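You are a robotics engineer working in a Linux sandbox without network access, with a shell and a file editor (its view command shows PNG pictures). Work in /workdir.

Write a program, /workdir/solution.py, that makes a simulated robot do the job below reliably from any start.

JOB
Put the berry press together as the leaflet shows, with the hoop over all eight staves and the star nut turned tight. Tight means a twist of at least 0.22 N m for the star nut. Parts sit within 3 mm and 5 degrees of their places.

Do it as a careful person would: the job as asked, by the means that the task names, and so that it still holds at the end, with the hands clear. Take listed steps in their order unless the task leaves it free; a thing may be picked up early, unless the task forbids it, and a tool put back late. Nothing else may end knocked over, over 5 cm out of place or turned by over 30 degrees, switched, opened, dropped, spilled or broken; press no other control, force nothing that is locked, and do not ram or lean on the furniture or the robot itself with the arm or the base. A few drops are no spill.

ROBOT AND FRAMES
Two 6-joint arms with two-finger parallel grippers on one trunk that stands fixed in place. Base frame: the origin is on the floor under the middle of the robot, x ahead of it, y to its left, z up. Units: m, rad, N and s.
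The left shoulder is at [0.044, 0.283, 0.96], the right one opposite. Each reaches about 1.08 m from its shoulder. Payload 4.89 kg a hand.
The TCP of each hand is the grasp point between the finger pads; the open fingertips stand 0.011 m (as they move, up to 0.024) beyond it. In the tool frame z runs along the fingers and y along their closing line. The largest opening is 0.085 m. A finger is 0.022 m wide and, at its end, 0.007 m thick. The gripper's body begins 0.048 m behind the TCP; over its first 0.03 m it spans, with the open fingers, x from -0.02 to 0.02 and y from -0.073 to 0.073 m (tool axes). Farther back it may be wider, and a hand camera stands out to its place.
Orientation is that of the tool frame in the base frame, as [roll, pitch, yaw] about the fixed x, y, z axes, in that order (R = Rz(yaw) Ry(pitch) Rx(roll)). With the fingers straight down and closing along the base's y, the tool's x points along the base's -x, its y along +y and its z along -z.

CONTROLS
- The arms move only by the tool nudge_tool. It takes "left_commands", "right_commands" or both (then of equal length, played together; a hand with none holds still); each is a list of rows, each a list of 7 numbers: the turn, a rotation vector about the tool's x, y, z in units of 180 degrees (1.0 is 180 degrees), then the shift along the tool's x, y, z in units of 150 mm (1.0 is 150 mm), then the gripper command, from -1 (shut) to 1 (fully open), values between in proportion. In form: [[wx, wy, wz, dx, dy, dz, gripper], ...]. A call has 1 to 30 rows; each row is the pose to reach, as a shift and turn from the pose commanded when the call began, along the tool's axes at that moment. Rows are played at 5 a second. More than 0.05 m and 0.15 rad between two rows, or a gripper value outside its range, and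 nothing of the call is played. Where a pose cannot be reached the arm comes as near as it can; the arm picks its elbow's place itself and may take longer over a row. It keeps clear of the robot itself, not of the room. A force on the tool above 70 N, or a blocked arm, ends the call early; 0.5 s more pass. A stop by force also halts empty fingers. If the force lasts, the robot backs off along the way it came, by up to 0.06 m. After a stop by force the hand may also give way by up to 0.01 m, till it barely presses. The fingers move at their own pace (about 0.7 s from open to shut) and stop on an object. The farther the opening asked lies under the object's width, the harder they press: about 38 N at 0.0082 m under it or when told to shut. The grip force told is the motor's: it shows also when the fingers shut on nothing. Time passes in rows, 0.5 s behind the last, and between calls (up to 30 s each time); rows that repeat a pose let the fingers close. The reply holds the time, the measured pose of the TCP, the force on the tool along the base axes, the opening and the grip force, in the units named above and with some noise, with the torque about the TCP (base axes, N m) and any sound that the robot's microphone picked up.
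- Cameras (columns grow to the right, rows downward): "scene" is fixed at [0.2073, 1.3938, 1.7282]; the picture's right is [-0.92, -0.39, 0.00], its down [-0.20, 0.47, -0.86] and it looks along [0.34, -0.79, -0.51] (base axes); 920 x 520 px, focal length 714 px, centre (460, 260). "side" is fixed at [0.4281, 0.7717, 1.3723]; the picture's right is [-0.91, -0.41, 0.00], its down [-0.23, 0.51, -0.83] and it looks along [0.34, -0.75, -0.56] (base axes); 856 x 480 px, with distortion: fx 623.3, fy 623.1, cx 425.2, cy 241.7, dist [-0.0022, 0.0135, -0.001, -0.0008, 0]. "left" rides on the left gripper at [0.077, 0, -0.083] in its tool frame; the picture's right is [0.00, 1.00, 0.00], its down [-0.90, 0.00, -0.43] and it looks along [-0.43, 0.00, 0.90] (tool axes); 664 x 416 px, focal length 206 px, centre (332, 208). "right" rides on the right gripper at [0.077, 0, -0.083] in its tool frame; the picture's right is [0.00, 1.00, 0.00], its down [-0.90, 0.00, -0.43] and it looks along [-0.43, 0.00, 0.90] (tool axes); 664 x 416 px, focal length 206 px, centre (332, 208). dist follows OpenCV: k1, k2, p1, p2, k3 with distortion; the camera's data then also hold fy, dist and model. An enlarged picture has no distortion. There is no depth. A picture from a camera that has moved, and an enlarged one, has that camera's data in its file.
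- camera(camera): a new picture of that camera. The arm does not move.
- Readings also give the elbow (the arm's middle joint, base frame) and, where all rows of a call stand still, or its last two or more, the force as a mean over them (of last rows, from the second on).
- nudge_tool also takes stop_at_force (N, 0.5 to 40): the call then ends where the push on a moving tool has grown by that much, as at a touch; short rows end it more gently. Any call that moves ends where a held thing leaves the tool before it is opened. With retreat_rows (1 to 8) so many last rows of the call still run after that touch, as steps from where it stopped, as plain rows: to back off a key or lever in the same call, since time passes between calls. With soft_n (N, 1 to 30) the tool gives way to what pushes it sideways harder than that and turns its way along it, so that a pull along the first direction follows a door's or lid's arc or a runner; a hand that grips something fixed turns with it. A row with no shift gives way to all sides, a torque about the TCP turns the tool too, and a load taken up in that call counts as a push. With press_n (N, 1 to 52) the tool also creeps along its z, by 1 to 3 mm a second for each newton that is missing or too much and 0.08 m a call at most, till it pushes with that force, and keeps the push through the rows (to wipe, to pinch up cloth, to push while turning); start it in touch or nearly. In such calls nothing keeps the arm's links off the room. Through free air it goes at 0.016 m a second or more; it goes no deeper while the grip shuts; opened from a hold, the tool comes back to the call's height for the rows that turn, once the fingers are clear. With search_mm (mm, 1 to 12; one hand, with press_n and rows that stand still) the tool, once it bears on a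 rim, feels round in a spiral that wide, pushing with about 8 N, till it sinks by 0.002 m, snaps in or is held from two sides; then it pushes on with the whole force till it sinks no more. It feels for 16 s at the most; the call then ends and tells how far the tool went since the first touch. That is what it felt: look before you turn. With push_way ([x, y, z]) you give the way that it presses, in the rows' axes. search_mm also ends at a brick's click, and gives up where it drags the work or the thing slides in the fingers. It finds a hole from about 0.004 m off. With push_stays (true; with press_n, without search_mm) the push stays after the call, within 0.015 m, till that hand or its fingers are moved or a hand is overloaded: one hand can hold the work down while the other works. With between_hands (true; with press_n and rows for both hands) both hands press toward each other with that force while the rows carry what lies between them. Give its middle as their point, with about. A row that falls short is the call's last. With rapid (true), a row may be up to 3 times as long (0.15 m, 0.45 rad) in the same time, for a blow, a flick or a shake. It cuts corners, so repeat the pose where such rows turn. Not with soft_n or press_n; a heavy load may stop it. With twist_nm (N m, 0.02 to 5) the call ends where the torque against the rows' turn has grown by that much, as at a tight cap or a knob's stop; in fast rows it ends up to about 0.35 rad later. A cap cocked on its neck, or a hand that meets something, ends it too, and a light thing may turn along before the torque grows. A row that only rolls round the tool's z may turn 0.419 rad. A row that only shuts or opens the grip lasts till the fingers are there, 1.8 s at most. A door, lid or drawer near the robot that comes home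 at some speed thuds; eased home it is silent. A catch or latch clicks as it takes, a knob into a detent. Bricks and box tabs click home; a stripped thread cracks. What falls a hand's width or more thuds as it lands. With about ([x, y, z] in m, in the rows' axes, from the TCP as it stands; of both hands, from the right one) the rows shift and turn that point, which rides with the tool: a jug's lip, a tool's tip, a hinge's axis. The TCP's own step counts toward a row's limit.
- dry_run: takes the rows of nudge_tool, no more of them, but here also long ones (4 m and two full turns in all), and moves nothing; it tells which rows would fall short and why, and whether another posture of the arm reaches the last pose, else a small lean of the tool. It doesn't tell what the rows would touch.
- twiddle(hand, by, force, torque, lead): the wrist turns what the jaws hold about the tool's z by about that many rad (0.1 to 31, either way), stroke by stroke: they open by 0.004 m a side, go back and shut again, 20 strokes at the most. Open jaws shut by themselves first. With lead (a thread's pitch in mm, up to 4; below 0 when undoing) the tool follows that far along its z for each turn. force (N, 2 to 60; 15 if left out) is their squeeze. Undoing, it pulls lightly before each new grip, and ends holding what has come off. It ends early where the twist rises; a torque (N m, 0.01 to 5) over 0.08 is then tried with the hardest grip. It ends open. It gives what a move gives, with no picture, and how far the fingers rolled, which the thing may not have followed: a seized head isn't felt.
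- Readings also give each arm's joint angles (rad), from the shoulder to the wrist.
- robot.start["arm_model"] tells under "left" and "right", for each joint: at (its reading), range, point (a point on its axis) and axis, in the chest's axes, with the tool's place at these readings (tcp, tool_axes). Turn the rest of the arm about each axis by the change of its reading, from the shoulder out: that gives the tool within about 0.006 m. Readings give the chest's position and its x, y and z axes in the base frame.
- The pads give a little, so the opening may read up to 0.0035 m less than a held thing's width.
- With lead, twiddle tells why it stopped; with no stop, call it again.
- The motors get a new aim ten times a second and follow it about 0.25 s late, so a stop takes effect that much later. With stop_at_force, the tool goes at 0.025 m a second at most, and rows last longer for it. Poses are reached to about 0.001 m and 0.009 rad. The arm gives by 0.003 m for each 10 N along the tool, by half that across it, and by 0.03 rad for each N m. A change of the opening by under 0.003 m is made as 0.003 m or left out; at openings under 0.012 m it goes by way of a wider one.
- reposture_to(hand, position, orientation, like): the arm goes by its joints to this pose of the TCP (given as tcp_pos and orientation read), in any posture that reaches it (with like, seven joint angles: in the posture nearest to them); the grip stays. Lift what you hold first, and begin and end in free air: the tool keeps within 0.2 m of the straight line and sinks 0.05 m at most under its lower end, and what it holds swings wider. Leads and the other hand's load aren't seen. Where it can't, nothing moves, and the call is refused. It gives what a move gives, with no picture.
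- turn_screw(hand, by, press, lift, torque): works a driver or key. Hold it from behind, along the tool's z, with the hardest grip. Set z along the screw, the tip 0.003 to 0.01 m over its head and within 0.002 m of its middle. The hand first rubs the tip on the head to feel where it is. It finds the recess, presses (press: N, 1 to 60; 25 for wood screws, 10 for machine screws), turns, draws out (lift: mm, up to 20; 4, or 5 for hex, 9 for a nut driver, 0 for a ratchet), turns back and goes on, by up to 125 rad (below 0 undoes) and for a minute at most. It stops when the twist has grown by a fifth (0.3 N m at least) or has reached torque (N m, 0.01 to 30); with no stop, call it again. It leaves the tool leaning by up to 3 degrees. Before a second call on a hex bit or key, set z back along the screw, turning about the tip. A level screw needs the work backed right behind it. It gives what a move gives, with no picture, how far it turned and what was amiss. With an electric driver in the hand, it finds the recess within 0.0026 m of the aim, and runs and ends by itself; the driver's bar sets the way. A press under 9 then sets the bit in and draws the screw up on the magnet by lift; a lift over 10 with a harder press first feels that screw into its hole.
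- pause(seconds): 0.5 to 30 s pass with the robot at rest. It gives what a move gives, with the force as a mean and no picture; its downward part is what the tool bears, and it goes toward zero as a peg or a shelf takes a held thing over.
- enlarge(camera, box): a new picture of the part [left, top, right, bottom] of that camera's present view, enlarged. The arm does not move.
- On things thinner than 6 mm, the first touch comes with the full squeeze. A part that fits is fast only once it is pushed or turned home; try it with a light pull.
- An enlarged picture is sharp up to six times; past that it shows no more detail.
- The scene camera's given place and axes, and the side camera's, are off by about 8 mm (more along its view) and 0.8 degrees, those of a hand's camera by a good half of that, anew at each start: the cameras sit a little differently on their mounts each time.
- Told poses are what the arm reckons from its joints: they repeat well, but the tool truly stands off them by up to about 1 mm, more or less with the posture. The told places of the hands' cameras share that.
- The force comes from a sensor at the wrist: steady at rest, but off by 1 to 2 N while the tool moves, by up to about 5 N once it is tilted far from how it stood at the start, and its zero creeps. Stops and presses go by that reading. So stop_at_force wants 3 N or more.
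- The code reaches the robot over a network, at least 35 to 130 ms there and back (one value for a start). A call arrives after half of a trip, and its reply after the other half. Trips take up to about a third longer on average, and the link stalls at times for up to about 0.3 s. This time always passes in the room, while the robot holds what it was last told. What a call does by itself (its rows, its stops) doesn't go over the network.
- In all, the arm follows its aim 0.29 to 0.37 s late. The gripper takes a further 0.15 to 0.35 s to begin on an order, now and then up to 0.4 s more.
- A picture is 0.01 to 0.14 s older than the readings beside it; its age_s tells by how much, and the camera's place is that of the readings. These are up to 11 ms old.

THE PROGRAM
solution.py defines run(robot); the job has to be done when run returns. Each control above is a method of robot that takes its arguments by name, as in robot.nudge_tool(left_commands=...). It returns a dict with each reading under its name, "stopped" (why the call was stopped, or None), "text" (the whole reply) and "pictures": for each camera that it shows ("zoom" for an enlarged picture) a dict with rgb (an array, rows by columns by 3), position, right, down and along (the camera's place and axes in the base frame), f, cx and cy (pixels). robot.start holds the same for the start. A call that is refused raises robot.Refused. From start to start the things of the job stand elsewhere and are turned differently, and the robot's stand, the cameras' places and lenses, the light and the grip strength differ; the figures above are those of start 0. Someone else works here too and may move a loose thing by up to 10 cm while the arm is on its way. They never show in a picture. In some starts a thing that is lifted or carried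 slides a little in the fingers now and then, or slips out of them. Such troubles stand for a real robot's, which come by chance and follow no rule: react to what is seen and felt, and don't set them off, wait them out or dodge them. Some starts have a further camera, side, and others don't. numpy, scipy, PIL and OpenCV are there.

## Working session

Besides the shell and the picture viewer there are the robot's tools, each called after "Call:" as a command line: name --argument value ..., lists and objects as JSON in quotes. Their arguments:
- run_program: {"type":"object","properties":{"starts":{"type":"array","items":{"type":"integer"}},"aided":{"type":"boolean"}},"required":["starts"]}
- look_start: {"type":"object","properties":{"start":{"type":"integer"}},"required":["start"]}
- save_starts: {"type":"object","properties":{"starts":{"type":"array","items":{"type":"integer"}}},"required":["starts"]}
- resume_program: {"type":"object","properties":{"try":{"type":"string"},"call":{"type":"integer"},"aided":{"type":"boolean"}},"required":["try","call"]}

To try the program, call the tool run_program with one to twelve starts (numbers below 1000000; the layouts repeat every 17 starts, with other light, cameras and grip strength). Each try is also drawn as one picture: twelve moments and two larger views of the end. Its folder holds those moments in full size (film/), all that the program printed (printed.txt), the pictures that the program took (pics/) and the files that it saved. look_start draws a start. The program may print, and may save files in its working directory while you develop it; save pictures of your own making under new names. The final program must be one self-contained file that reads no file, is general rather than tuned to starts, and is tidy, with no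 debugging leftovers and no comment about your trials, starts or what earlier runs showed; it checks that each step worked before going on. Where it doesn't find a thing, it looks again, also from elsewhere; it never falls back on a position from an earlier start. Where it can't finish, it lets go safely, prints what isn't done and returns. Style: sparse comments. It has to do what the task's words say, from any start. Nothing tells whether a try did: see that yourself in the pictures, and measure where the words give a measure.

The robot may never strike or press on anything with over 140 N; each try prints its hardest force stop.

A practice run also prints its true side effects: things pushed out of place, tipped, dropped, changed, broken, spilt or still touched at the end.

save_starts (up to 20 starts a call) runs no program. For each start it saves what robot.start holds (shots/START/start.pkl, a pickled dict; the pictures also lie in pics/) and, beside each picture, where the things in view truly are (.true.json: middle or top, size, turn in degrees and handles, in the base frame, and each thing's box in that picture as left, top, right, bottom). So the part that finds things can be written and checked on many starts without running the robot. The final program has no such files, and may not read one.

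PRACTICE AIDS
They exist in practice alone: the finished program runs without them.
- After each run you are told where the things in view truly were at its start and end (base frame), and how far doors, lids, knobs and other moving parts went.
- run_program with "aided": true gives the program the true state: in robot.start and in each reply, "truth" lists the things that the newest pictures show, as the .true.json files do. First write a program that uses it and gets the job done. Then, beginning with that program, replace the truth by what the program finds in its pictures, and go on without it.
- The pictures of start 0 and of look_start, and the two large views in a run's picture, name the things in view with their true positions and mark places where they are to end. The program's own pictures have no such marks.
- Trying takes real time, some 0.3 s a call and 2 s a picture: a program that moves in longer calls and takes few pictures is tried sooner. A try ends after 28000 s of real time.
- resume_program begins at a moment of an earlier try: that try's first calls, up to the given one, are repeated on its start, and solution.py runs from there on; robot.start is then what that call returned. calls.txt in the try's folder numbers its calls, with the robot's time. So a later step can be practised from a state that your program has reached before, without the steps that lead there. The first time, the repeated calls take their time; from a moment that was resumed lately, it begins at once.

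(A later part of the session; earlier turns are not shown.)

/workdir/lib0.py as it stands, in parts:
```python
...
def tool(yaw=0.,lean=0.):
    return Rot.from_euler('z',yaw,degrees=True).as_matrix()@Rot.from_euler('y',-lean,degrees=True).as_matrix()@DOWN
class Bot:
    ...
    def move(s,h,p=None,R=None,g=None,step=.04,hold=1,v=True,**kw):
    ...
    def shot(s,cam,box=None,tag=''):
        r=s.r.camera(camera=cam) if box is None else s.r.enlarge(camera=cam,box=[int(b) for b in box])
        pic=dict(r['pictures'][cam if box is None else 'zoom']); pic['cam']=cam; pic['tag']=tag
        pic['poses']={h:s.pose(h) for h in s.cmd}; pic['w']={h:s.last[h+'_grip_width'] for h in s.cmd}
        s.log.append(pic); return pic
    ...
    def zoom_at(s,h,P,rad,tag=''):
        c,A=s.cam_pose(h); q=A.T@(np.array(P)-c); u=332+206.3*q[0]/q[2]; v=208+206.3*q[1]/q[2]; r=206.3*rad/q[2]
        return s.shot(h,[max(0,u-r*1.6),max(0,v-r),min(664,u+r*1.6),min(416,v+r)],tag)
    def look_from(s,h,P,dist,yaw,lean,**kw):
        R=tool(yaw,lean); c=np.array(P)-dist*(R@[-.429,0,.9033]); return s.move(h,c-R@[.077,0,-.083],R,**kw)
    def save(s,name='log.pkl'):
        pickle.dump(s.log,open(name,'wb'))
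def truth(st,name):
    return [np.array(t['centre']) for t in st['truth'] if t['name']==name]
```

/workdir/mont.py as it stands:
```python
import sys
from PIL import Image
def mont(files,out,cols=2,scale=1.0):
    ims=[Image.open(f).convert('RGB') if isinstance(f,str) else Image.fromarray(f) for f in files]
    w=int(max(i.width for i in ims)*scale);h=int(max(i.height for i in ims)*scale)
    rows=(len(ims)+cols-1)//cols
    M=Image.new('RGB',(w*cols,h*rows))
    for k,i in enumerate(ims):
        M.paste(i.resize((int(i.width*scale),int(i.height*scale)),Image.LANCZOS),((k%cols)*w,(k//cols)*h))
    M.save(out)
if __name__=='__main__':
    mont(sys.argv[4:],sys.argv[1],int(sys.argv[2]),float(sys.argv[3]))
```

View /tmp/a.png

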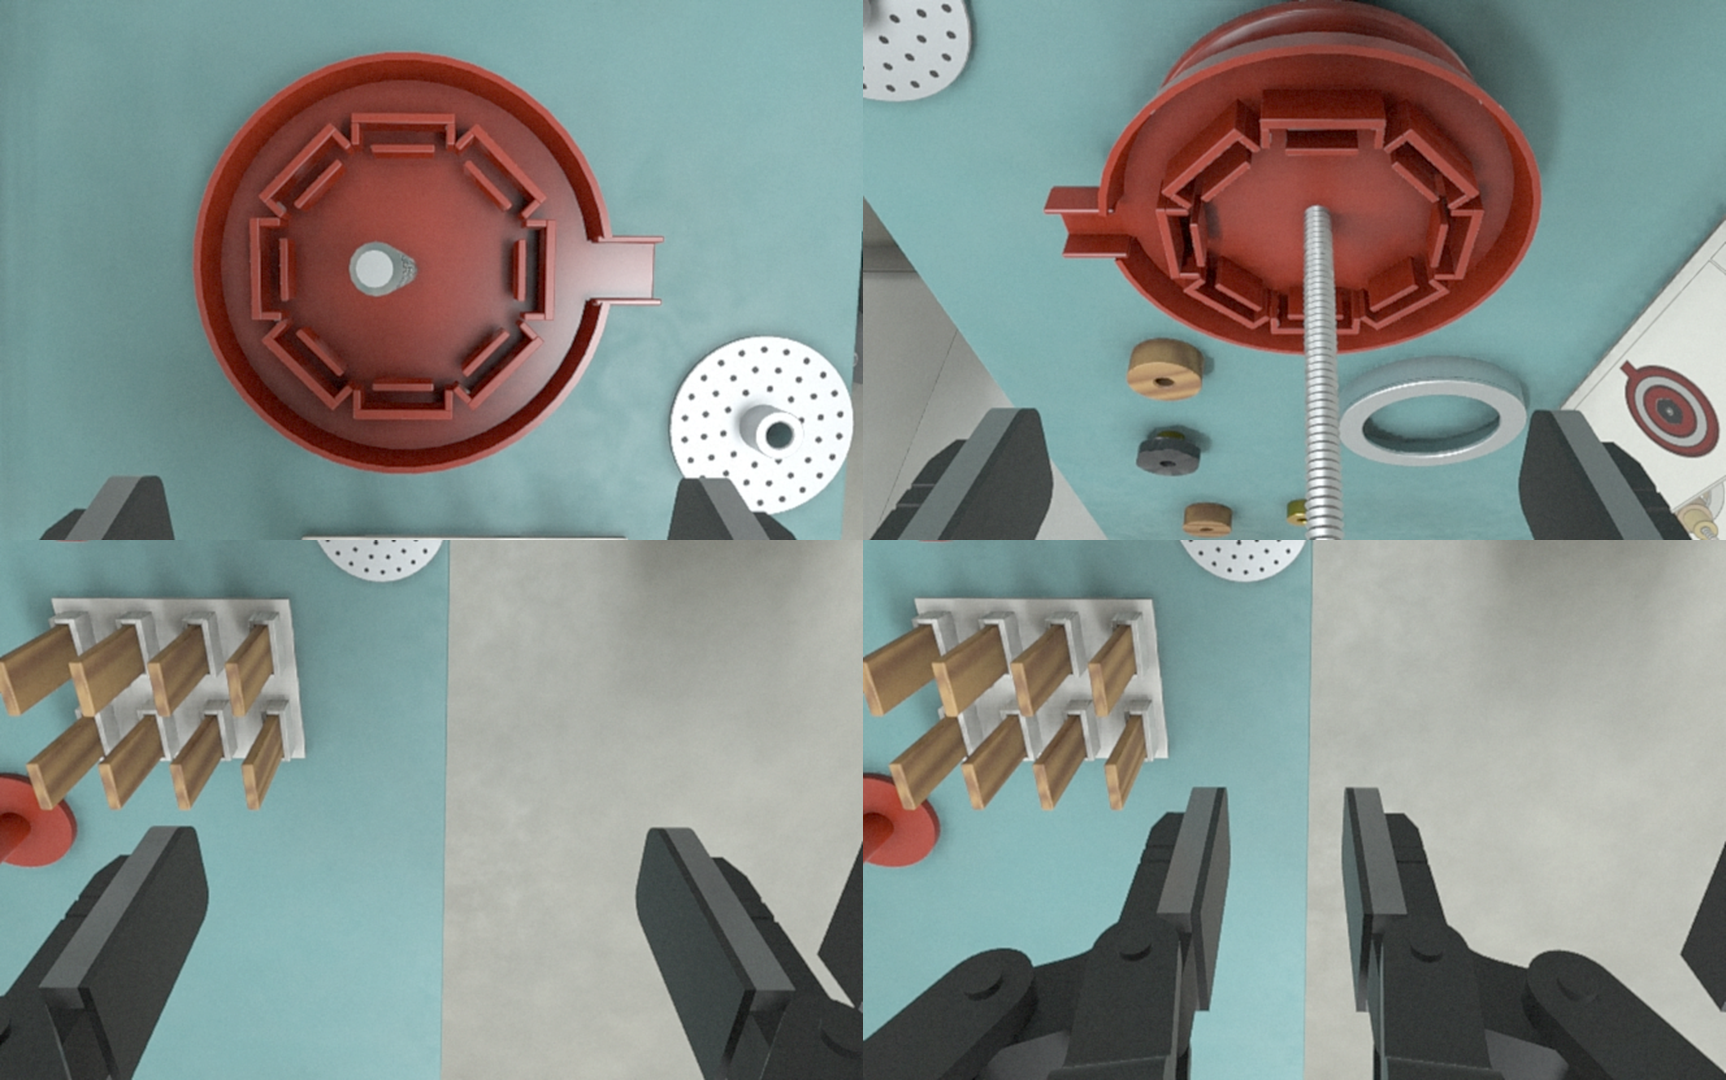

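```bash
cd /workdir; cat > fit0.py <<'E'
import numpy as np,cv2,pickle
from scipy.spatial.transform import Rotation as Rot
from scipy.optimize import least_squares
rv=lambda w:Rot.from_rotvec(w).as_matrix()
def told(p): return np.array(p['position'],float),Rot.from_matrix(np.array([p['right'],p['down'],p['along']]).T).as_matrix()
def proj(p,cam,X):
    q=(X-cam[0])@cam[1]; return q[:,:2]/q[:,2:]*p['f']+[p['cx'],p['cy']]
def seg(a,b,ins,ch,step=.002,trim=.001):
    a=np.array(a,float);b=np.array(b,float);n=step
    t=np.linspace(.08,.92,n)[:,None]
    return np.c_[a+(b-a)*t,np.tile((b-a)/np.linalg.norm(b-a),(n,1)),np.tile(ins,(n,1)),np.full(n,ch)]
def ring(r,z,ins,ch,n=90,a0=0,a1=360):
    a=np.radians(np.linspace(a0,a1,n,endpoint=False));c,s=np.cos(a),np.sin(a);o=0*a
    return np.c_[r*c,r*s,o+z,-s,c,o,ins*c,ins*s,o,o+ch]
def xf(M,R,t=0):
    return np.c_[M[:,:3]@R.T+t,M[:,3:6]@R.T,M[:,6:9]@R.T,M[:,9:]]
Rz=lambda a:rv([0,0,a])
CH=np.array([[1,1,1],[2,-1,-1],[0,0,0],[1,0,-1]],np.float32)
def match(p,cam,M,rng,off=.5):
    if 'g' not in p: p['g']=cv2.GaussianBlur(p['rgb'].astype(np.float32),(0,0),.6)
    uv=proj(p,cam,M[:,:3]); t=proj(p,cam,M[:,:3]+1e-4*M[:,3:6])-uv; t/=np.linalg.norm(t,axis=1)[:,None]
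    n=np.c_[-t[:,1],t[:,0]]; n*=np.where(((proj(p,cam,M[:,:3]+1e-4*M[:,6:9])-uv)*n).sum(1)<0,-1,1)[:,None]
    s=np.arange(-rng-1.5,rng+1.51,.5); pr=0
    for k in(-1.5,-.5,.5,1.5):
        g=(uv+k*t-off)[:,None]+s[None,:,None]*n[:,None]
        pr=pr+cv2.remap(p['g'],g[...,0].astype(np.float32),g[...,1].astype(np.float32),cv2.INTER_LINEAR,borderMode=cv2.BORDER_REPLICATE)/4
    d=pr[:,2:]-pr[:,:-2]; s=s[1:-1]; ch=M[:,9].astype(int)
    e=np.where((ch==2)[:,None],np.linalg.norm(d,axis=2)*1.7,(d*CH[ch][:,None]).sum(2))
    pk=(e[:,1:-1]>=e[:,:-2])&(e[:,1:-1]>e[:,2:])
    sc=np.where(pk,e[:,1:-1]*np.exp(-.5*(s[1:-1]/rng)**2),0); i=sc.argmax(1)+1; j=np.arange(len(M))
    a,b,c=e[j,i-1],e[j,i],e[j,i+1]; o=s[i]+.25*(a-c)/np.minimum(a-2*b+c,-1e-6)
    H,W=p['rgb'].shape[:2]
    ok=(sc.max(1)>6)&(uv[:,0]>3)&(uv[:,0]<W-3)&(uv[:,1]>3)&(uv[:,1]<H-3)
    return uv+o[:,None]*n,n,ok*np.minimum(1,b/25).clip(0)
def fit(pics,x,cam,model,sched,prior=None,v=True):
    x=np.array(x,float)
    for rng in sched:
        ms=[match(p,cam(x,k),model(x,k),rng) for k,p in enumerate(pics)]
        def res(x):
            r=[((proj(p,cam(x,k),model(x,k)[:,:3])-ms[k][0])*ms[k][1]).sum(1)*ms[k][2] for k,p in enumerate(pics)]
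            return np.concatenate(r+([prior(x)] if prior else []))
        s=least_squares(res,x,loss='cauchy',f_scale=max(.3,rng/5),x_scale=1e-3,max_nfev=6); x=s.x
    if v: print('median res',np.median(abs(s.fun[s.fun!=0])).round(3),'n',(s.fun!=0).sum())
    return x
def draw(p,cam,M,sc=2,gam=.7):
    im=np.clip((p['rgb']/255.)**gam*255,0,255).astype(np.uint8); im=cv2.resize(im,None,fx=sc,fy=sc,interpolation=cv2.INTER_CUBIC)
    for u in proj(p,cam,M[:,:3]):
        if abs(u).max()<5000: cv2.circle(im,(int((u[0]*sc-.5)*8),int((u[1]*sc-.5)*8)),8,(255,255,0),-1,cv2.LINE_AA,3)
    return im
E
cat > /tmp/g.py <<'E'
import sys; sys.path.insert(0,'/workdir')
from fit0 import *
from mont import mont
np.set_printoptions(suppress=True,linewidth=160,precision=3)
L=pickle.load(open('runs/005_start0/log.pkl','rb'))
Z=[p for p in L if p['tag']=='panz']
names='Ro Ri zr a3 a2 a1 a0 zw ho hi hw zi ae'.split()
d0=np.array([89.5,86.5,790,64,61,52,49,793,21.5,19,13,793,53])/1e3
def pan(d):
    Ro,Ri,zr,a3,a2,a1,a0,zw,ho,hi,hw,zi,ae=d
    S=[seg([a3,-ho,zw],[a3,ho,zw],[-1,0,0],0,10),seg([a2,-hi,zw],[a2,hi,zw],[1,0,0],0,10),seg([a1,-hw,zi],[a1,hw,zi],[-1,0,0],0,7),seg([a0,-hw,zi],[a0,hw,zi],[1,0,0],0,7)]
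    for s in(1,-1): S+=[seg([ae+.002,s*ho,zw],[a3,s*ho,zw],[0,-s,0],0,3),seg([ae,s*hi,zw],[a2-.001,s*hi,zw],[0,s,0],0,3),seg([a0+.001,s*hw,zi],[a1-.001,s*hw,zi],[0,-s,0],0,1),seg([ae,s*(hi+.0008),zw],[ae,s*(ho-.0008),zw],[1,0,0],0,1)]
    S=np.vstack(S)
    return np.vstack([ring(Ro,zr,-1,1,120,-165,165),ring(Ri,zr,1,0,120,-165,165)]+[xf(S,Rz(k*np.pi/4)) for k in range(8)])
C=np.array([.755,.05,0])
def cam(x,k):
    c,A=told(Z[k]); return c+A@x[:3],A@rv(x[3:6])
x=np.r_[np.zeros(6),d0,0,0]
def mod(x,k): return xf(pan(x[6:19]),np.eye(3),C+[*x[19:21],0])
pr=lambda x:np.r_[x[:3]/.004,x[3:6]/.008,(x[6:19]-d0)/.01,(x[6]-.0895)/1e-5]
x=fit(Z,x,cam,lambda x,k:mod(x,k)[:120],[20,10,5],pr); print(x*1e3)
x=fit(Z,x,cam,mod,[8,6,4,3,2,2],pr); print(x*1e3); print(dict(zip(names,(x[6:19]*1e3).round(2).tolist())))
# free cameras
n=len(Z)
def cam2(y,k):
    c,A=cam(x,k); return c+y[13+6*k:16+6*k],rv(y[16+6*k:19+6*k])@A
y=np.r_[x[6:19],np.zeros(6*n)]
import functools
@functools.lru_cache(64)
def pm(t): return xf(pan(t),np.eye(3),C)
y=fit(Z,y,cam2,lambda y,k:pm(tuple(y[:13])),[4,3,2,2],lambda y:np.r_[(y[0]-.0895)/1e-5,y[13:]/np.tile([.003]*3+[.01]*3,n)])
print(dict(zip(names,(y[:13]*1e3).round(2).tolist())))
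for k,p in enumerate(Z):
    c,A=cam2(y,k); P,R=p['poses']['left']; c0,A0=told(p)
    print(y[13+6*k:19+6*k]*1e3,' in tool',(R.T@(c-P))*1e3,' vs told',R.T@(c-c0)*1e3,Rot.from_matrix(A0.T@A).as_rotvec()*1e3)
pickle.dump(([cam2(y,k) for k in range(n)],y[:13],x),open('/tmp/cams.pkl','wb'))
mont([draw(Z[k],cam2(y,k),pm(tuple(y[:13])))[:,200:1150] for k in(1,6)],'/tmp/a.png',2,1)
E
time python3 /tmp/g.py
```

```text
median res 0.178 n 1056
[  0.97   -2.5     3.053  -9.568   2.486  -4.493  89.687  86.5   793.575  64.     61.     52.     49.    793.     21.5    19.     13.    793.     53.
  10.426   2.475]
median res 0.228 n 5664
[  1.493  -2.388   1.626  -9.724   0.787  -4.018  90.102  86.915 793.717  64.465  60.395  51.89   48.811 797.532  21.379  18.257  13.058 797.57   51.823
  10.475   2.499]
{'Ro': 90.1, 'Ri': 86.91, 'zr': 793.72, 'a3': 64.46, 'a2': 60.39, 'a1': 51.89, 'a0': 48.81, 'zw': 797.53, 'ho': 21.38, 'hi': 18.26, 'hw': 13.06, 'zi': 797.57, 'ae': 51.82}
median res 0.578 n 1614
{'Ro': 86.22, 'Ri': 83.1, 'zr': 805.25, 'a3': 60.23, 'a2': 56.23, 'a1': 51.94, 'a0': 48.18, 'zw': 806.97, 'ho': 21.04, 'hi': 18.95, 'hw': 11.33, 'zi': 807.59, 'ae': 49.84}
[ 0.54  -0.873  1.26   2.715 -3.978 -5.289]  in tool [ 78.127   2.351 -81.586]  vs told [1.189 0.626 1.148] [-13.724   2.156   1.753]
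[ 0.327 -0.218 -0.37  -0.876  1.098 -1.392]  in tool [ 76.736   0.91  -80.614]  vs told [1.529 1.168 2.92 ] [-8.851  1.741 -2.522]
[ 3.976  2.239 -0.6   -0.459  6.022 -1.173]  in tool [ 72.361   1.72  -79.904]  vs told [-2.943  0.26   3.097] [-5.149  3.826 -1.246]
[ 7.812 -5.672  2.994 19.322  3.777  3.971]  in tool [ 70.226  -2.155 -80.538]  vs told [-6.883 -4.219  2.33 ] [-6.044 17.171  7.   ]
[ 4.319 -4.151  1.027 -0.122  1.572 -0.113]  in tool [ 73.324   2.636 -80.544]  vs told [-4.618  1.614  2.512] [-8.696 -0.25  -4.622]
[ 0.117 -2.218 -0.205  0.086  0.765 -2.2  ]  in tool [ 77.574   1.55  -80.58 ]  vs told [-0.759  1.614  2.311] [-9.639 -0.544 -2.106]
[ -2.109 -10.053   4.529   8.518   0.304   9.964]  in tool [ 69.066  -0.688 -81.105]  vs told [-9.571 -0.596  2.631] [ -1.248   8.317 -10.606]
[-3.088 -1.581  1.343 -0.341 -0.73   2.135]  in tool [ 75.581  -0.329 -81.744]  vs told [-2.008  1.318  1.154] [-9.271  2.309 -5.656]
[ 0.107  4.626 -0.217 -0.543 13.358  1.612]  in tool [ 73.557  -2.635 -79.194]  vs told [-1.931 -1.569  3.319] [-17.933  10.27    0.882]
real	0m7.855s
user	0m12.098s
sys	0m0.156s
```

View /tmp/a.png

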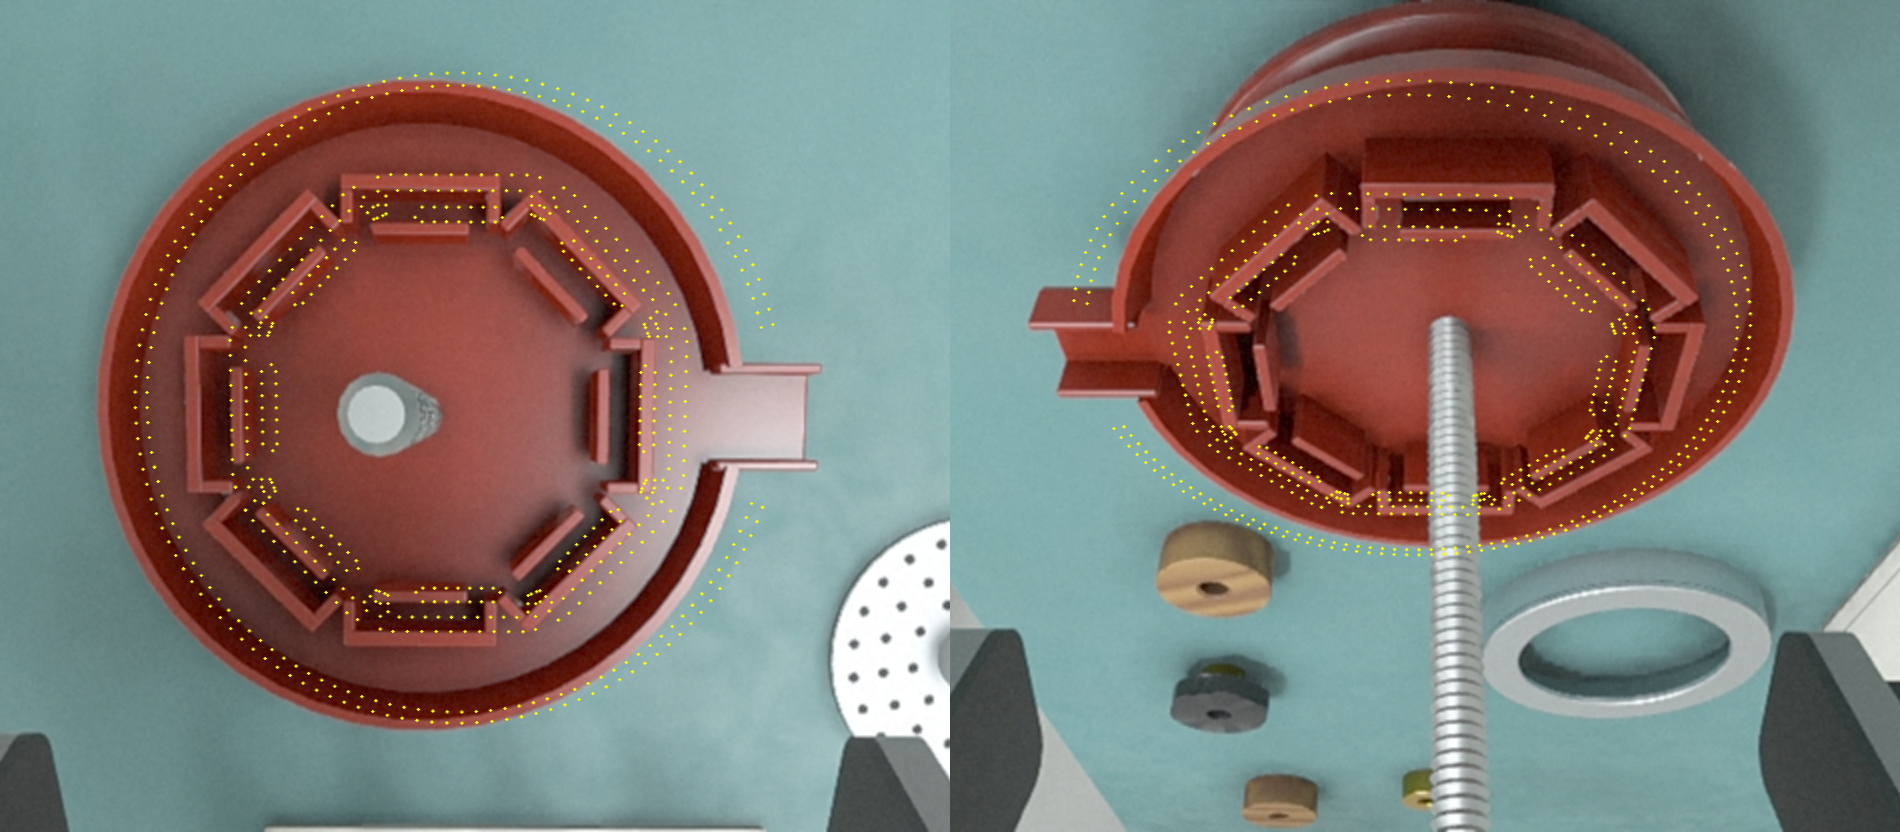

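```bash
cd /workdir; python3 - <<'E'
s=open('/tmp/g.py').read()
s=s.replace("C=np.array([.755,.05,0])","C=np.array([.7665,.05,0]); A0=Rot.from_matrix(np.array([[0,1,0],[-.9023,0,-.4311],[-.4311,0,.9023]]).T).as_matrix()")
s=s.replace("c,A=told(Z[k]); return c+A@x[:3],A@rv(x[3:6])","P,R=Z[k]['poses']['left']; return P+R@([.077,0,-.083]+x[:3]),R@A00@rv(x[3:6])").replace("; A0=Rot","; A00=Rot")
s=s.replace("[89.5,86.5,790,64,61,52,49,793,21.5,19,13,793,53]","[89.5,86.5,793,64,60.4,52,49,797,21.4,18.3,13,797,52]")
s=s.replace("Rot.from_matrix(A0.T@A).as_rotvec()*1e3","Rot.from_matrix(A0.T@A).as_rotvec()*1e3,R@(R.T@(c0-P)-[.077,0,-.083])*1e3")
s=s.replace("(x[6]-.0895)/1e-5","(x[6]-.0895)/1e-3").replace("(y[0]-.0895)/1e-5","(y[0]-x[6])/1e-7")
open('/tmp/g.py','w').write(s)
E
python3 /tmp/g.py
```

```text
median res 0.176 n 1055
[ -0.587   2.02    6.741  -8.103  -1.796  -0.679  88.702  86.5   793.596  64.     60.4    52.     49.    797.     21.4    18.3    13.    797.     52.
  -1.086   0.203]
median res 0.213 n 5663
[ -0.383   1.652   6.918  -8.898  -0.221  -3.597  88.671  85.536 793.615  63.44   59.453  51.082  48.045 797.394  21.044  17.977  12.857 797.423  50.999
  -1.125   0.284]
{'Ro': 88.67, 'Ri': 85.54, 'zr': 793.62, 'a3': 63.44, 'a2': 59.45, 'a1': 51.08, 'a0': 48.04, 'zw': 797.39, 'ho': 21.04, 'hi': 17.98, 'hw': 12.86, 'zi': 797.42, 'ae': 51.0}
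median res 0.139 n 5702
{'Ro': 88.67, 'Ri': 85.53, 'zr': 793.53, 'a3': 63.43, 'a2': 59.44, 'a1': 51.08, 'a0': 48.03, 'zw': 797.32, 'ho': 21.05, 'hi': 17.98, 'hw': 12.86, 'zi': 797.35, 'ae': 50.99}
[ 1.441 -1.161  0.139  3.069  1.205 -0.382]  in tool [ 75.238   0.489 -76.518]  vs told [-1.701 -1.235  6.216] [-8.331  1.493 -3.765] [ 0.003  1.725 -0.27 ]
[ 1.737 -1.412 -0.039  3.535  2.407  1.201]  in tool [ 77.929  -0.085 -75.559]  vs told [2.721 0.173 7.975] [-11.609   1.396  -4.827] [ 0.258  1.867 -0.115]
[ 0.754 -0.439 -0.173  1.217 -1.496 -1.014]  in tool [ 76.396   0.808 -75.909]  vs told [ 1.092 -0.652  7.092] [-10.538  -0.47   -4.837] [0.162 2.232 0.   ]
[ 0.885 -0.185 -0.109 -0.543 -0.755 -0.863]  in tool [ 75.822   1.464 -75.68 ]  vs told [-1.287 -0.601  7.189] [-10.057  -0.661  -5.342] [-0.067  2.064 -0.168]
[ 1.118 -0.599  0.082  1.111 -0.05   1.096]  in tool [ 75.407   2.019 -75.953]  vs told [-2.535  0.998  7.103] [-10.261   0.216  -4.015] [ 0.06   1.385 -0.106]
[ 1.286 -1.192  0.206  3.276  1.094  0.64 ]  in tool [ 75.481   2.94  -76.49 ]  vs told [-2.852  3.004  6.4  ] [-8.61  -0.874 -4.539] [-0.061  1.332  0.123]
[ 0.874 -0.564  0.218  1.822 -1.294  0.158]  in tool [ 76.015   2.527 -76.046]  vs told [-2.622  2.619  7.691] [-8.908  0.314 -2.875] [-0.086  1.795 -0.021]
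[ 1.327 -0.702 -0.151  1.909  0.82   0.691]  in tool [ 77.417   2.922 -75.933]  vs told [-0.172  4.569  6.965] [-10.35   -0.278  -4.485] [-0.311  1.721 -0.1  ]
[ 0.77  -0.255 -0.167 -0.15  -1.027  0.306]  in tool [ 77.327   1.228 -76.036]  vs told [1.839 2.294 6.477] [-6.579  0.04  -3.903] [-0.197  1.891 -0.216]
```

View /tmp/a.png

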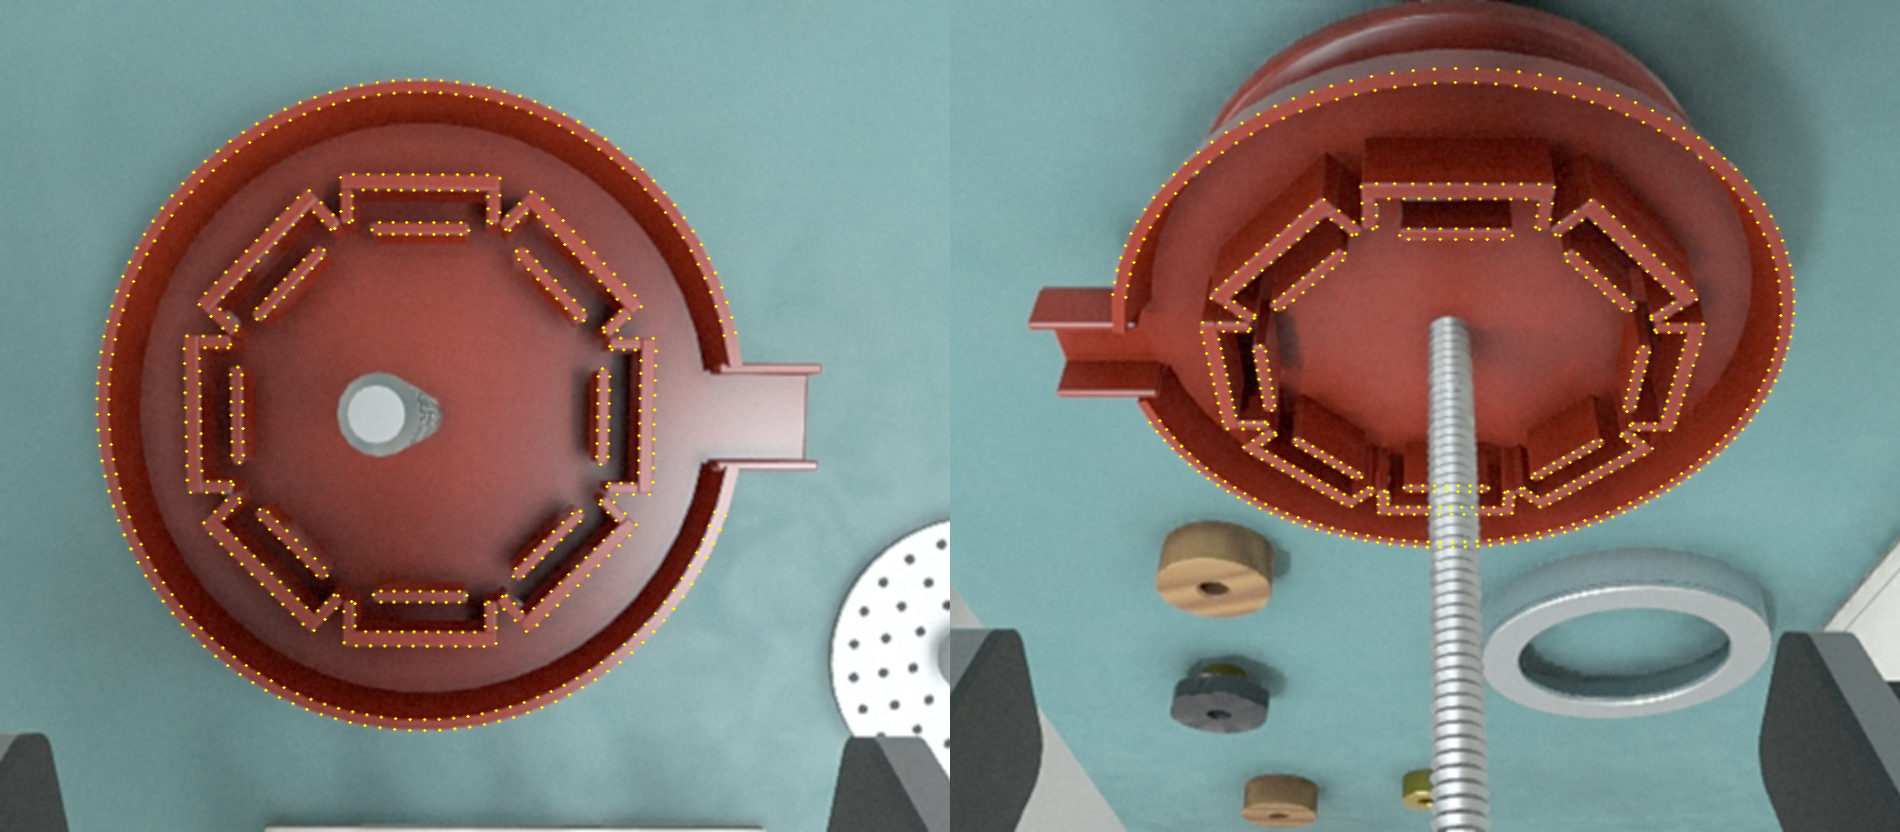

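```bash
cd /workdir; cat > t1.py <<'E'
def run(robot):
    b=Bot(robot); st=robot.start
    pan=np.array([.7665,.05,.79])
    b.move('right',[.55,-.3,1.08],tool(0,0),v=False)
    b.move('left',[.70,.15,1.08],v=False)
    for dist in(.42,.33,.25):
        b.look_from('left',pan+[.03,0,0],dist,0,-5,hold=4,v=False); b.zoom_at('left',pan+[0,0,.02],.11,'panz')
    b.move('left',[.70,.2,1.05],v=False)
    rack=np.array([.736,.255,.79])
    for yaw,lean in((0,-20),(-90,-10),(-90,30),(0,20)):
        b.look_from('left',rack+tool(yaw,0)@[-.03,0,0],.28,yaw,lean,hold=4,v=False); b.zoom_at('left',rack,.11,'rack')
    for n,h,r in(('drain plate','left',.06),('pressing plate','left',.06),('basket hoop','right',.085),('oak block','right',.035),('thrust collar','right',.03),('star nut','right',.035)):
        P=truth(st,n)[0]
        b.move(h,[*b.cmd[h][0][:2],1.03],v=False); b.move(h,[P[0]-.05,P[1],1.03],tool(0,0),v=False)
        for yaw,lean in((0,-20),(0,25),(-50 if h=='left' else 50,40)):
            b.look_from(h,P+[0,0,.0],.25,yaw,lean,hold=4,v=False); b.zoom_at(h,P,r,n)
        b.move(h,[*b.cmd[h][0][:2],1.03],v=False)
        if n=='pressing plate': b.move('left',[.55,.35,1.05],tool(0,0),v=False)
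    # hoop grip
    P=truth(st,'basket hoop')[0]; R=tool(0,30)
    G=P+[0,-.06,.01-.007]; T=G-R@[0,0,.013]
    b.move('right',T+[0,0,.08],R,g=.04); b.move('right',T,hold=2,stop_at_force=8); b.shot('right',None,'hg'); b.move('right',g=0,hold=6)
    b.move('right',T+[0,0,.03],step=.01,hold=3); print(b.last['right_ft_torque'],[t for t in b.last['truth'] if 'hoop' in t['name']]); b.shot('right',None,'hg')
    b.move('right',[.65,-.15,1.15],hold=3)
    Q=np.array([.65,-.15,1.15])+P-T
    b.move('left',[.55,.3,1.0],tool(-90,40))
    b.look_from('left',Q,.3,-90,90,hold=3); b.zoom_at('left',Q,.085,'hoopu')
    print([t for t in robot.camera(camera='left')['truth'] if 'hoop' in t['name']],Q)
    b.look_from('left',Q,.3,-90,64.6,hold=3); b.zoom_at('left',Q,.085,'hoopu')
    b.move('right',T+[0,0,.03]);b.move('right',T,hold=2,stop_at_force=8); b.move('right',g=.04,hold=6); b.move('right',T+[0,0,.1])
    P=truth(st,'star nut')[0]; R=tool(0,20)
    T=P+[0,0,.005]-R@[0,0,.012]
    b.move('right',T+[0,0,.08],R,g=.08); b.move('right',T,hold=2,stop_at_force=8); b.move('right',g=0,hold=6);b.shot('right',None,'ng')
    b.move('right',Q+T-P,hold=3);b.zoom_at('left',Q,.045,'nutu')
    b.look_from('left',Q,.3,-90,90,hold=3); b.zoom_at('left',Q,.045,'nutu')
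    b.save()
E
cat lib0.py t1.py > solution.py
```

```text
(no output)
```

Call:
run_program --starts '[0]' --aided true

```text
start 0: the program ran to its end; ended at 163 s after 97 calls; force stops 0; side effects: press nut is still touched; picture: runs/006_start0/film.png
truly, at the start (base frame, m): oak stave middle [0.667, 0.29, 0.79], turned -90.0 degrees; oak stave middle [0.713, 0.29, 0.79], turned -90.0 degrees; oak stave middle [0.759, 0.29, 0.79], turned -90.0 degrees; oak stave middle [0.805, 0.29, 0.79], turned -90.0 degrees; oak stave middle [0.667, 0.22, 0.79], turned -90.0 degrees; oak stave middle [0.713, 0.22, 0.79], turned -90.0 degrees; oak stave middle [0.759, 0.22, 0.79], turned -90.0 degrees; oak stave middle [0.805, 0.22, 0.79], turned -90.0 degrees; drain plate middle [0.584, 0.129, 0.751], turned 10.0 degrees; basket hoop middle [0.857, -0.194, 0.75], turned -98.0 degrees; pressing plate middle [0.903, 0.385, 0.771], turned -136.0 degrees; oak block middle [0.669, -0.128, 0.75], turned 21.0 degrees; oak block middle [0.665, -0.426, 0.75], turned 178.0 degrees; thrust collar middle [0.764, -0.408, 0.748], turned 79.0 degrees; star nut middle [0.652, -0.251, 0.752], turned -138.0 degrees; press pan middle [0.755, 0.05, 0.839], turned -90.0 degrees
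truly, at the end (base frame, m): oak stave middle [0.667, 0.29, 0.79], turned -90.0 degrees; oak stave middle [0.713, 0.29, 0.79], turned -90.0 degrees; oak stave middle [0.759, 0.29, 0.79], turned -90.0 degrees; oak stave middle [0.805, 0.29, 0.79], turned -90.0 degrees; oak stave middle [0.667, 0.22, 0.79], turned -90.0 degrees; oak stave middle [0.713, 0.22, 0.79], turned -90.0 degrees; oak stave middle [0.759, 0.22, 0.79], turned -90.0 degrees; oak stave middle [0.805, 0.22, 0.79], turned -90.0 degrees; drain plate middle [0.584, 0.129, 0.751], turned 10.0 degrees; basket hoop middle [0.855, -0.194, 0.75], turned -96.0 degrees; pressing plate middle [0.903, 0.385, 0.771], turned -136.0 degrees; oak block middle [0.669, -0.128, 0.75], turned 21.0 degrees; oak block middle [0.665, -0.426, 0.75], turned 178.0 degrees; thrust collar middle [0.764, -0.408, 0.748], turned 79.0 degrees; star nut middle [0.657, -0.09, 1.136], turned -137.0 degrees; press pan middle [0.755, 0.05, 0.839], turned -90.0 degrees
08  0.11] F [2.4, -0.7, 2.1] w 0.0407 0.2 None []
right t 120.0 real 2.1 at [ 0.85   -0.2536  0.7644] err [-0.5  0.4  0.1] [ 0.03 -0.08  0.11] F [2.9, -0.9, 2.9] w 0.0407 0.7 None []
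right t 123.0 real 1.8 at [ 0.8497 -0.2535  0.7664] err [-0.8  0.5  2.1] [ 0.03 -0.19  0.11] F [2.9, -1.3, 6.2] w 0.0189 37.8 None []
right t 125.2 real 1.5 at [ 0.8502 -0.2537  0.7945] err [-0.3  0.3  0.2] [0.08 0.03 0.07] F [3.0, -0.6, -0.2] w 0.0189 37.5 None []
[0.0, 0.45, 0.05] [{'name': 'basket hoop', 'centre': [0.854, -0.194, 0.779], 'size': [0.139, 0.139, 0.02], 'yaw': -96.0, 'tilt': 1, 'foot_top_z': [0.768, 0.791]}]
right t 128.8 real 2.9 at [ 0.6496 -0.1502  1.1505] err [-0.4 -0.2  0.5] [0.08 0.03 0.07] F [2.4, -0.8, 0.2] w 0.0189 37.9 None []
left t 132.4 real 3.3 at [0.5507 0.2999 1.0004] err [ 0.7 -0.1  0.4] [ 0.12  0.16 -0.01] F [-0.5, -0.6, 0.7] w 0.0851 0.1 None []
left t 135.3 real 2.2 at [0.658  0.0979 1.0845] err [ 1.5 -0.1  0.5] [0.29 0.16 0.21] F [-0.9, -0.1, 1.9] w 0.0851 0.0 None []
[{'name': 'basket hoop', 'centre': [0.654, -0.091, 1.135], 'size': [0.139, 0.139, 0.02], 'yaw': -96.0, 'tilt': 1, 'foot_top_z': [1.124, 1.146]}] [ 0.6565     -0.09        1.13574167]
left t 137.9 real 1.7 at [0.658  0.1022 1.1704] err [1.5 0.2 0.7] [-0.09  0.09 -0.  ] F [-0.8, -0.8, 0.8] w 0.0851 0.0 None []
right t 141.2 real 2.5 at [ 0.8503 -0.2535  0.794 ] err [-0.2  0.5 -0.3] [ 0.08 -0.08  0.01] F [2.4, -1.2, 0.0] w 0.0189 37.9 None []
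right t 143.5 real 1.7 at [ 0.8502 -0.2539  0.7663] err [-0.3  0.1  2. ] [ 0.02 -0.08  0.1 ] F [1.1, -1.4, 5.8] w 0.0189 37.4 None []
right t 146.4 real 1.4 at [ 0.8502 -0.2539  0.7663] err [-0.3  0.1  2. ] [ 0.08 -0.02  0.01] F [2.1, -0.8, 2.5] w 0.04 0.2 None []
right t 148.0 real 1.3 at [ 0.8505 -0.2536  0.8648] err [0.  0.4 0.5] [ 0.08 -0.08  0.08] F [2.9, -0.7, 1.5] w 0.04 0.1 None []
right t 150.1 real 1.1 at [ 0.6475 -0.2505  0.8482] err [-0.4  0.5 -0.1] [ 0.19  0.   -0.25] F [1.8, -0.9, 1.3] w 0.0799 0.0 None []
right t 154.4 real 2.0 at [ 0.6476 -0.2503  0.7686] err [-0.3  0.7  0.3] [ 0.19  0.12 -0.25] F [2.1, -0.8, 1.5] w 0.0799 0.2 None []
right t 157.2 real 2.2 at [ 0.6476 -0.2503  0.7688] err [-0.3  0.7  0.5] [ 0.19  0.   -0.25] F [2.1, -0.7, 1.8] w 0.0525 38.0 None []
right t 160.8 real 3.3 at [ 0.652  -0.0902  1.1526] err [-0.4 -0.2  0.6] [ 0.19  0.   -0.25] F [2.2, -0.9, 0.3] w 0.0525 37.5 None []
left t 163.3 real 1.9 at [0.6573 0.0976 1.0842] err [ 0.8 -0.4  0.2] [ 0.5  -0.06  0.39] F [-1.3, 0.4, 1.9] w 0.0851 0.0 None []
```

```bash
cd /workdir; cat > /tmp/g2.py <<'E'
import pickle,numpy as np,cv2,sys
sys.path.insert(0,'/workdir')
from mont import mont
L=pickle.load(open('runs/006_start0/log.pkl','rb'))
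print([(i,p['tag']) for i,p in enumerate(L)])
g=lambda im:np.clip((im/255.)**.7*255,0,255).astype(np.uint8)
T=lambda t:[g(p['rgb']) for p in L if p['tag']==t]
mont(T('hoopu')+T('nutu')+T('star nut')[:2]+T('thrust collar')[1:2]+T('hg')[1:]+T('rack')[:1],'/tmp/a.png',3,.9)
E
python3 /tmp/g2.py
```

```text
[(0, 'panz'), (1, 'panz'), (2, 'panz'), (3, 'rack'), (4, 'rack'), (5, 'rack'), (6, 'rack'), (7, 'drain plate'), (8, 'drain plate'), (9, 'drain plate'), (10, 'pressing plate'), (11, 'pressing plate'), (12, 'pressing plate'), (13, 'basket hoop'), (14, 'basket hoop'), (15, 'basket hoop'), (16, 'oak block'), (17, 'oak block'), (18, 'oak block'), (19, 'thrust collar'), (20, 'thrust collar'), (21, 'thrust collar'), (22, 'star nut'), (23, 'star nut'), (24, 'star nut'), (25, 'hg'), (26, 'hg'), (27, 'hoopu'), (28, 'hoopu'), (29, 'ng'), (30, 'nutu'), (31, 'nutu')]
```

View /tmp/a.png

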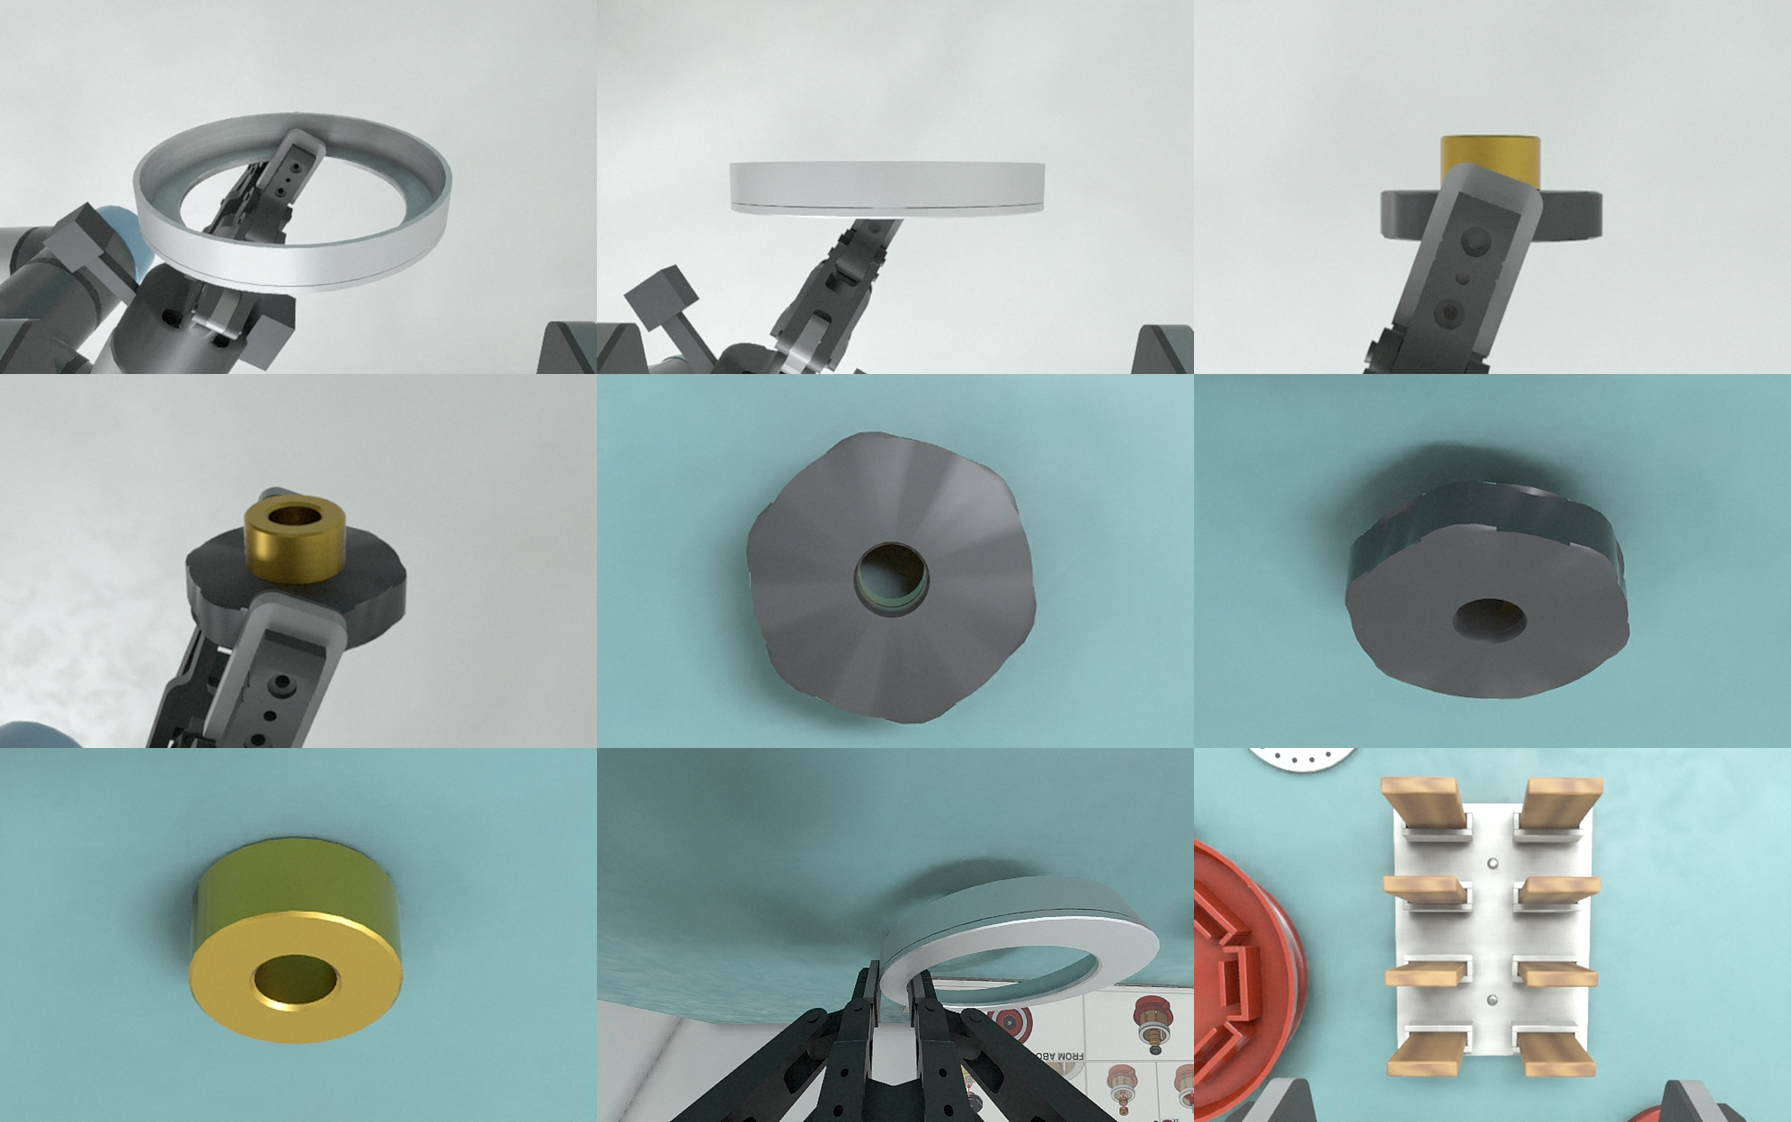

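```bash
cd /workdir; cat > /tmp/g3.py <<'E'
import sys; sys.path.insert(0,'/workdir')
from fit0 import *
from mont import mont
np.set_printoptions(suppress=True,linewidth=160,precision=2)
src=open('/tmp/g.py').read(); exec(src[src.index('def pan'):src.index('def cam(')])
L=pickle.load(open('runs/005_start0/log.pkl','rb')); L2=pickle.load(open('runs/006_start0/log.pkl','rb'))
Z=[p for p in L+L2 if p['tag']=='panz']
def camx(p,x):
    P,R=p['poses'][p['cam']]; return P+R@([.077,0,-.083]+x[:3]),R@A00@rv(x[3:6])
x=np.r_[pickle.load(open('/tmp/cams.pkl','rb'))[2]]
def mod(x,k): return xf(pan(x[6:19]),np.eye(3),C+[*x[19:21],0])
x=fit(Z,x,lambda x,k:camx(Z[k],x),mod,[4,3,2,2]); print(x*1e3)
xl=x[:6].copy()
# spindle, floor
def side(r,z0,z1,c,cam,ch,n=20):
    d=cam[0][:2]-c[:2]; D=np.linalg.norm(d); a=np.arctan2(d[1],d[0]); o=[]
    for s in(1,-1):
        b=a+s*np.arccos(r/D); e=np.array([np.cos(b),np.sin(b),0])
        o.append(seg([*(c[:2]+r*e[:2]),z0],[*(c[:2]+r*e[:2]),z1],-e,ch,n))
    return np.vstack(o)
Cp=C+[*x[19:21],0]
y=fit([Z[k] for k in(0,1,5,7)],[.004,.938,0,0],lambda y,k:camx(Z[(0,1,5,7)[k]],xl),lambda y,k:xf(ring(y[0],y[1],-1,0,30),np.eye(3),Cp+[*y[2:],0]),[8,4,2,2]); print('tip',y*1e3)
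y=fit(Z,[.0855,.78],lambda y,k:camx(Z[k],xl),lambda y,k:xf(ring(y[0],y[1],-1,0,60,-160,160),np.eye(3),Cp),[6,4,2,2],lambda y:[(y[0]-x[7])/1e-5]); print('floor',y*1e3)
out=[]
def part(name,c,rings,xc,free=False):
    P=[p for p in L2 if p['tag']==name]; n=len(rings)
    y0=np.r_[c,np.array([r[:2] for r in rings]).ravel()/1e3,xc]
    def m(y,k):
        o=[]
        for i,r in enumerate(rings):
            a=(0,360)
            if len(r)>2:
                d=camx(P[k],xc)[0][:2]-c; b=np.degrees(np.arctan2(d[1],d[0])); a=(b-60,b+60)
            o.append(ring(y[2+2*i],y[3+2*i],-1,2,50,*a))
        return xf(np.vstack(o),np.eye(3),[*y[:2],0])
    y=fit(P,y0,lambda y,k:camx(P[k],y[-6:]),m,[10,8,6,4,3,2,2],lambda y:np.r_[(y[-6:]-xc)/(np.r_[[.002]*3,[.003]*3] if free else 1e-5),(y[2:-6]-y0[2:-6])/.003])
    print(name,y*1e3); out.append(draw(P[1],camx(P[1],y[-6:]),m(y,1),1)); return y[-6:]
part('drain plate',[.584,.129],[(47,744),(12,762),(7,762),(47,740,1),(12,744,1)],xl)
part('pressing plate',[.903,.385],[(47,748),(14,802),(7,802),(47,740,1),(14,748,1)],xl)
xr=part('basket hoop',[.857,-.194],[(69.5,760),(50,760),(69.5,740,1)],np.zeros(6),True)
part('oak block',[.669,-.128],[(25,760),(7,760),(25,740,1)],xr)
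part('thrust collar',[.764,-.408],[(17,756),(7,756),(17,740,1)],xr)
part('star nut',[.652,-.251],[(26,764),(7,764)],xr)
mont(out,'/tmp/a.png',3,.9)
pickle.dump((xl,xr),open('/tmp/cal0.pkl','wb'))
E
python3 /tmp/g3.py
```

```text
median res 0.251 n 7500
[  1.13   1.22   3.84 -10.16   1.43  -3.21  89.75  86.58 793.75  64.23  60.17  51.72  48.62 797.55  21.29  18.19  13.02 797.58  51.61  -1.02   0.24]
median res 0.096 n 85
tip [  4.03 936.05   0.59  -0.2 ]
median res 0.19 n 639
floor [ 82.11 779.96]
median res 0.222 n 748
drain plate [583.59 128.71  46.58 742.11  11.46 759.93   6.4  760.13  46.56 742.07  10.66 742.41   1.13   0.44   4.74 -10.16   1.43  -3.21]
median res 0.264 n 732
pressing plate [902.65 385.1   46.8  749.42  13.87 801.25   6.4  801.15  46.42 740.33  13.74 750.36   1.11   0.92   3.89 -10.16   1.43  -3.21]
median res 0.237 n 429
basket hoop [ 855.91 -192.95   68.77  758.29   50.8   757.99   69.85  739.41    1.74   -0.14    0.07    4.43    8.26   -4.88]
median res 0.798 n 392
oak block [ 668.12 -127.56   24.72  758.71    6.47  759.54   24.85  739.73    1.19   -0.12    0.15    5.09    8.26   -4.88]
median res 1.185 n 349
thrust collar [ 762.76 -407.19   16.99  754.95    6.35  755.     17.07  739.03    1.7    -0.16    0.04    4.41    8.26   -4.88]
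median res 0.716 n 266
star nut [ 651.55 -250.13   25.75  762.77    6.86  762.86    1.92   -0.15   -0.2     4.43    8.26   -4.88]
```

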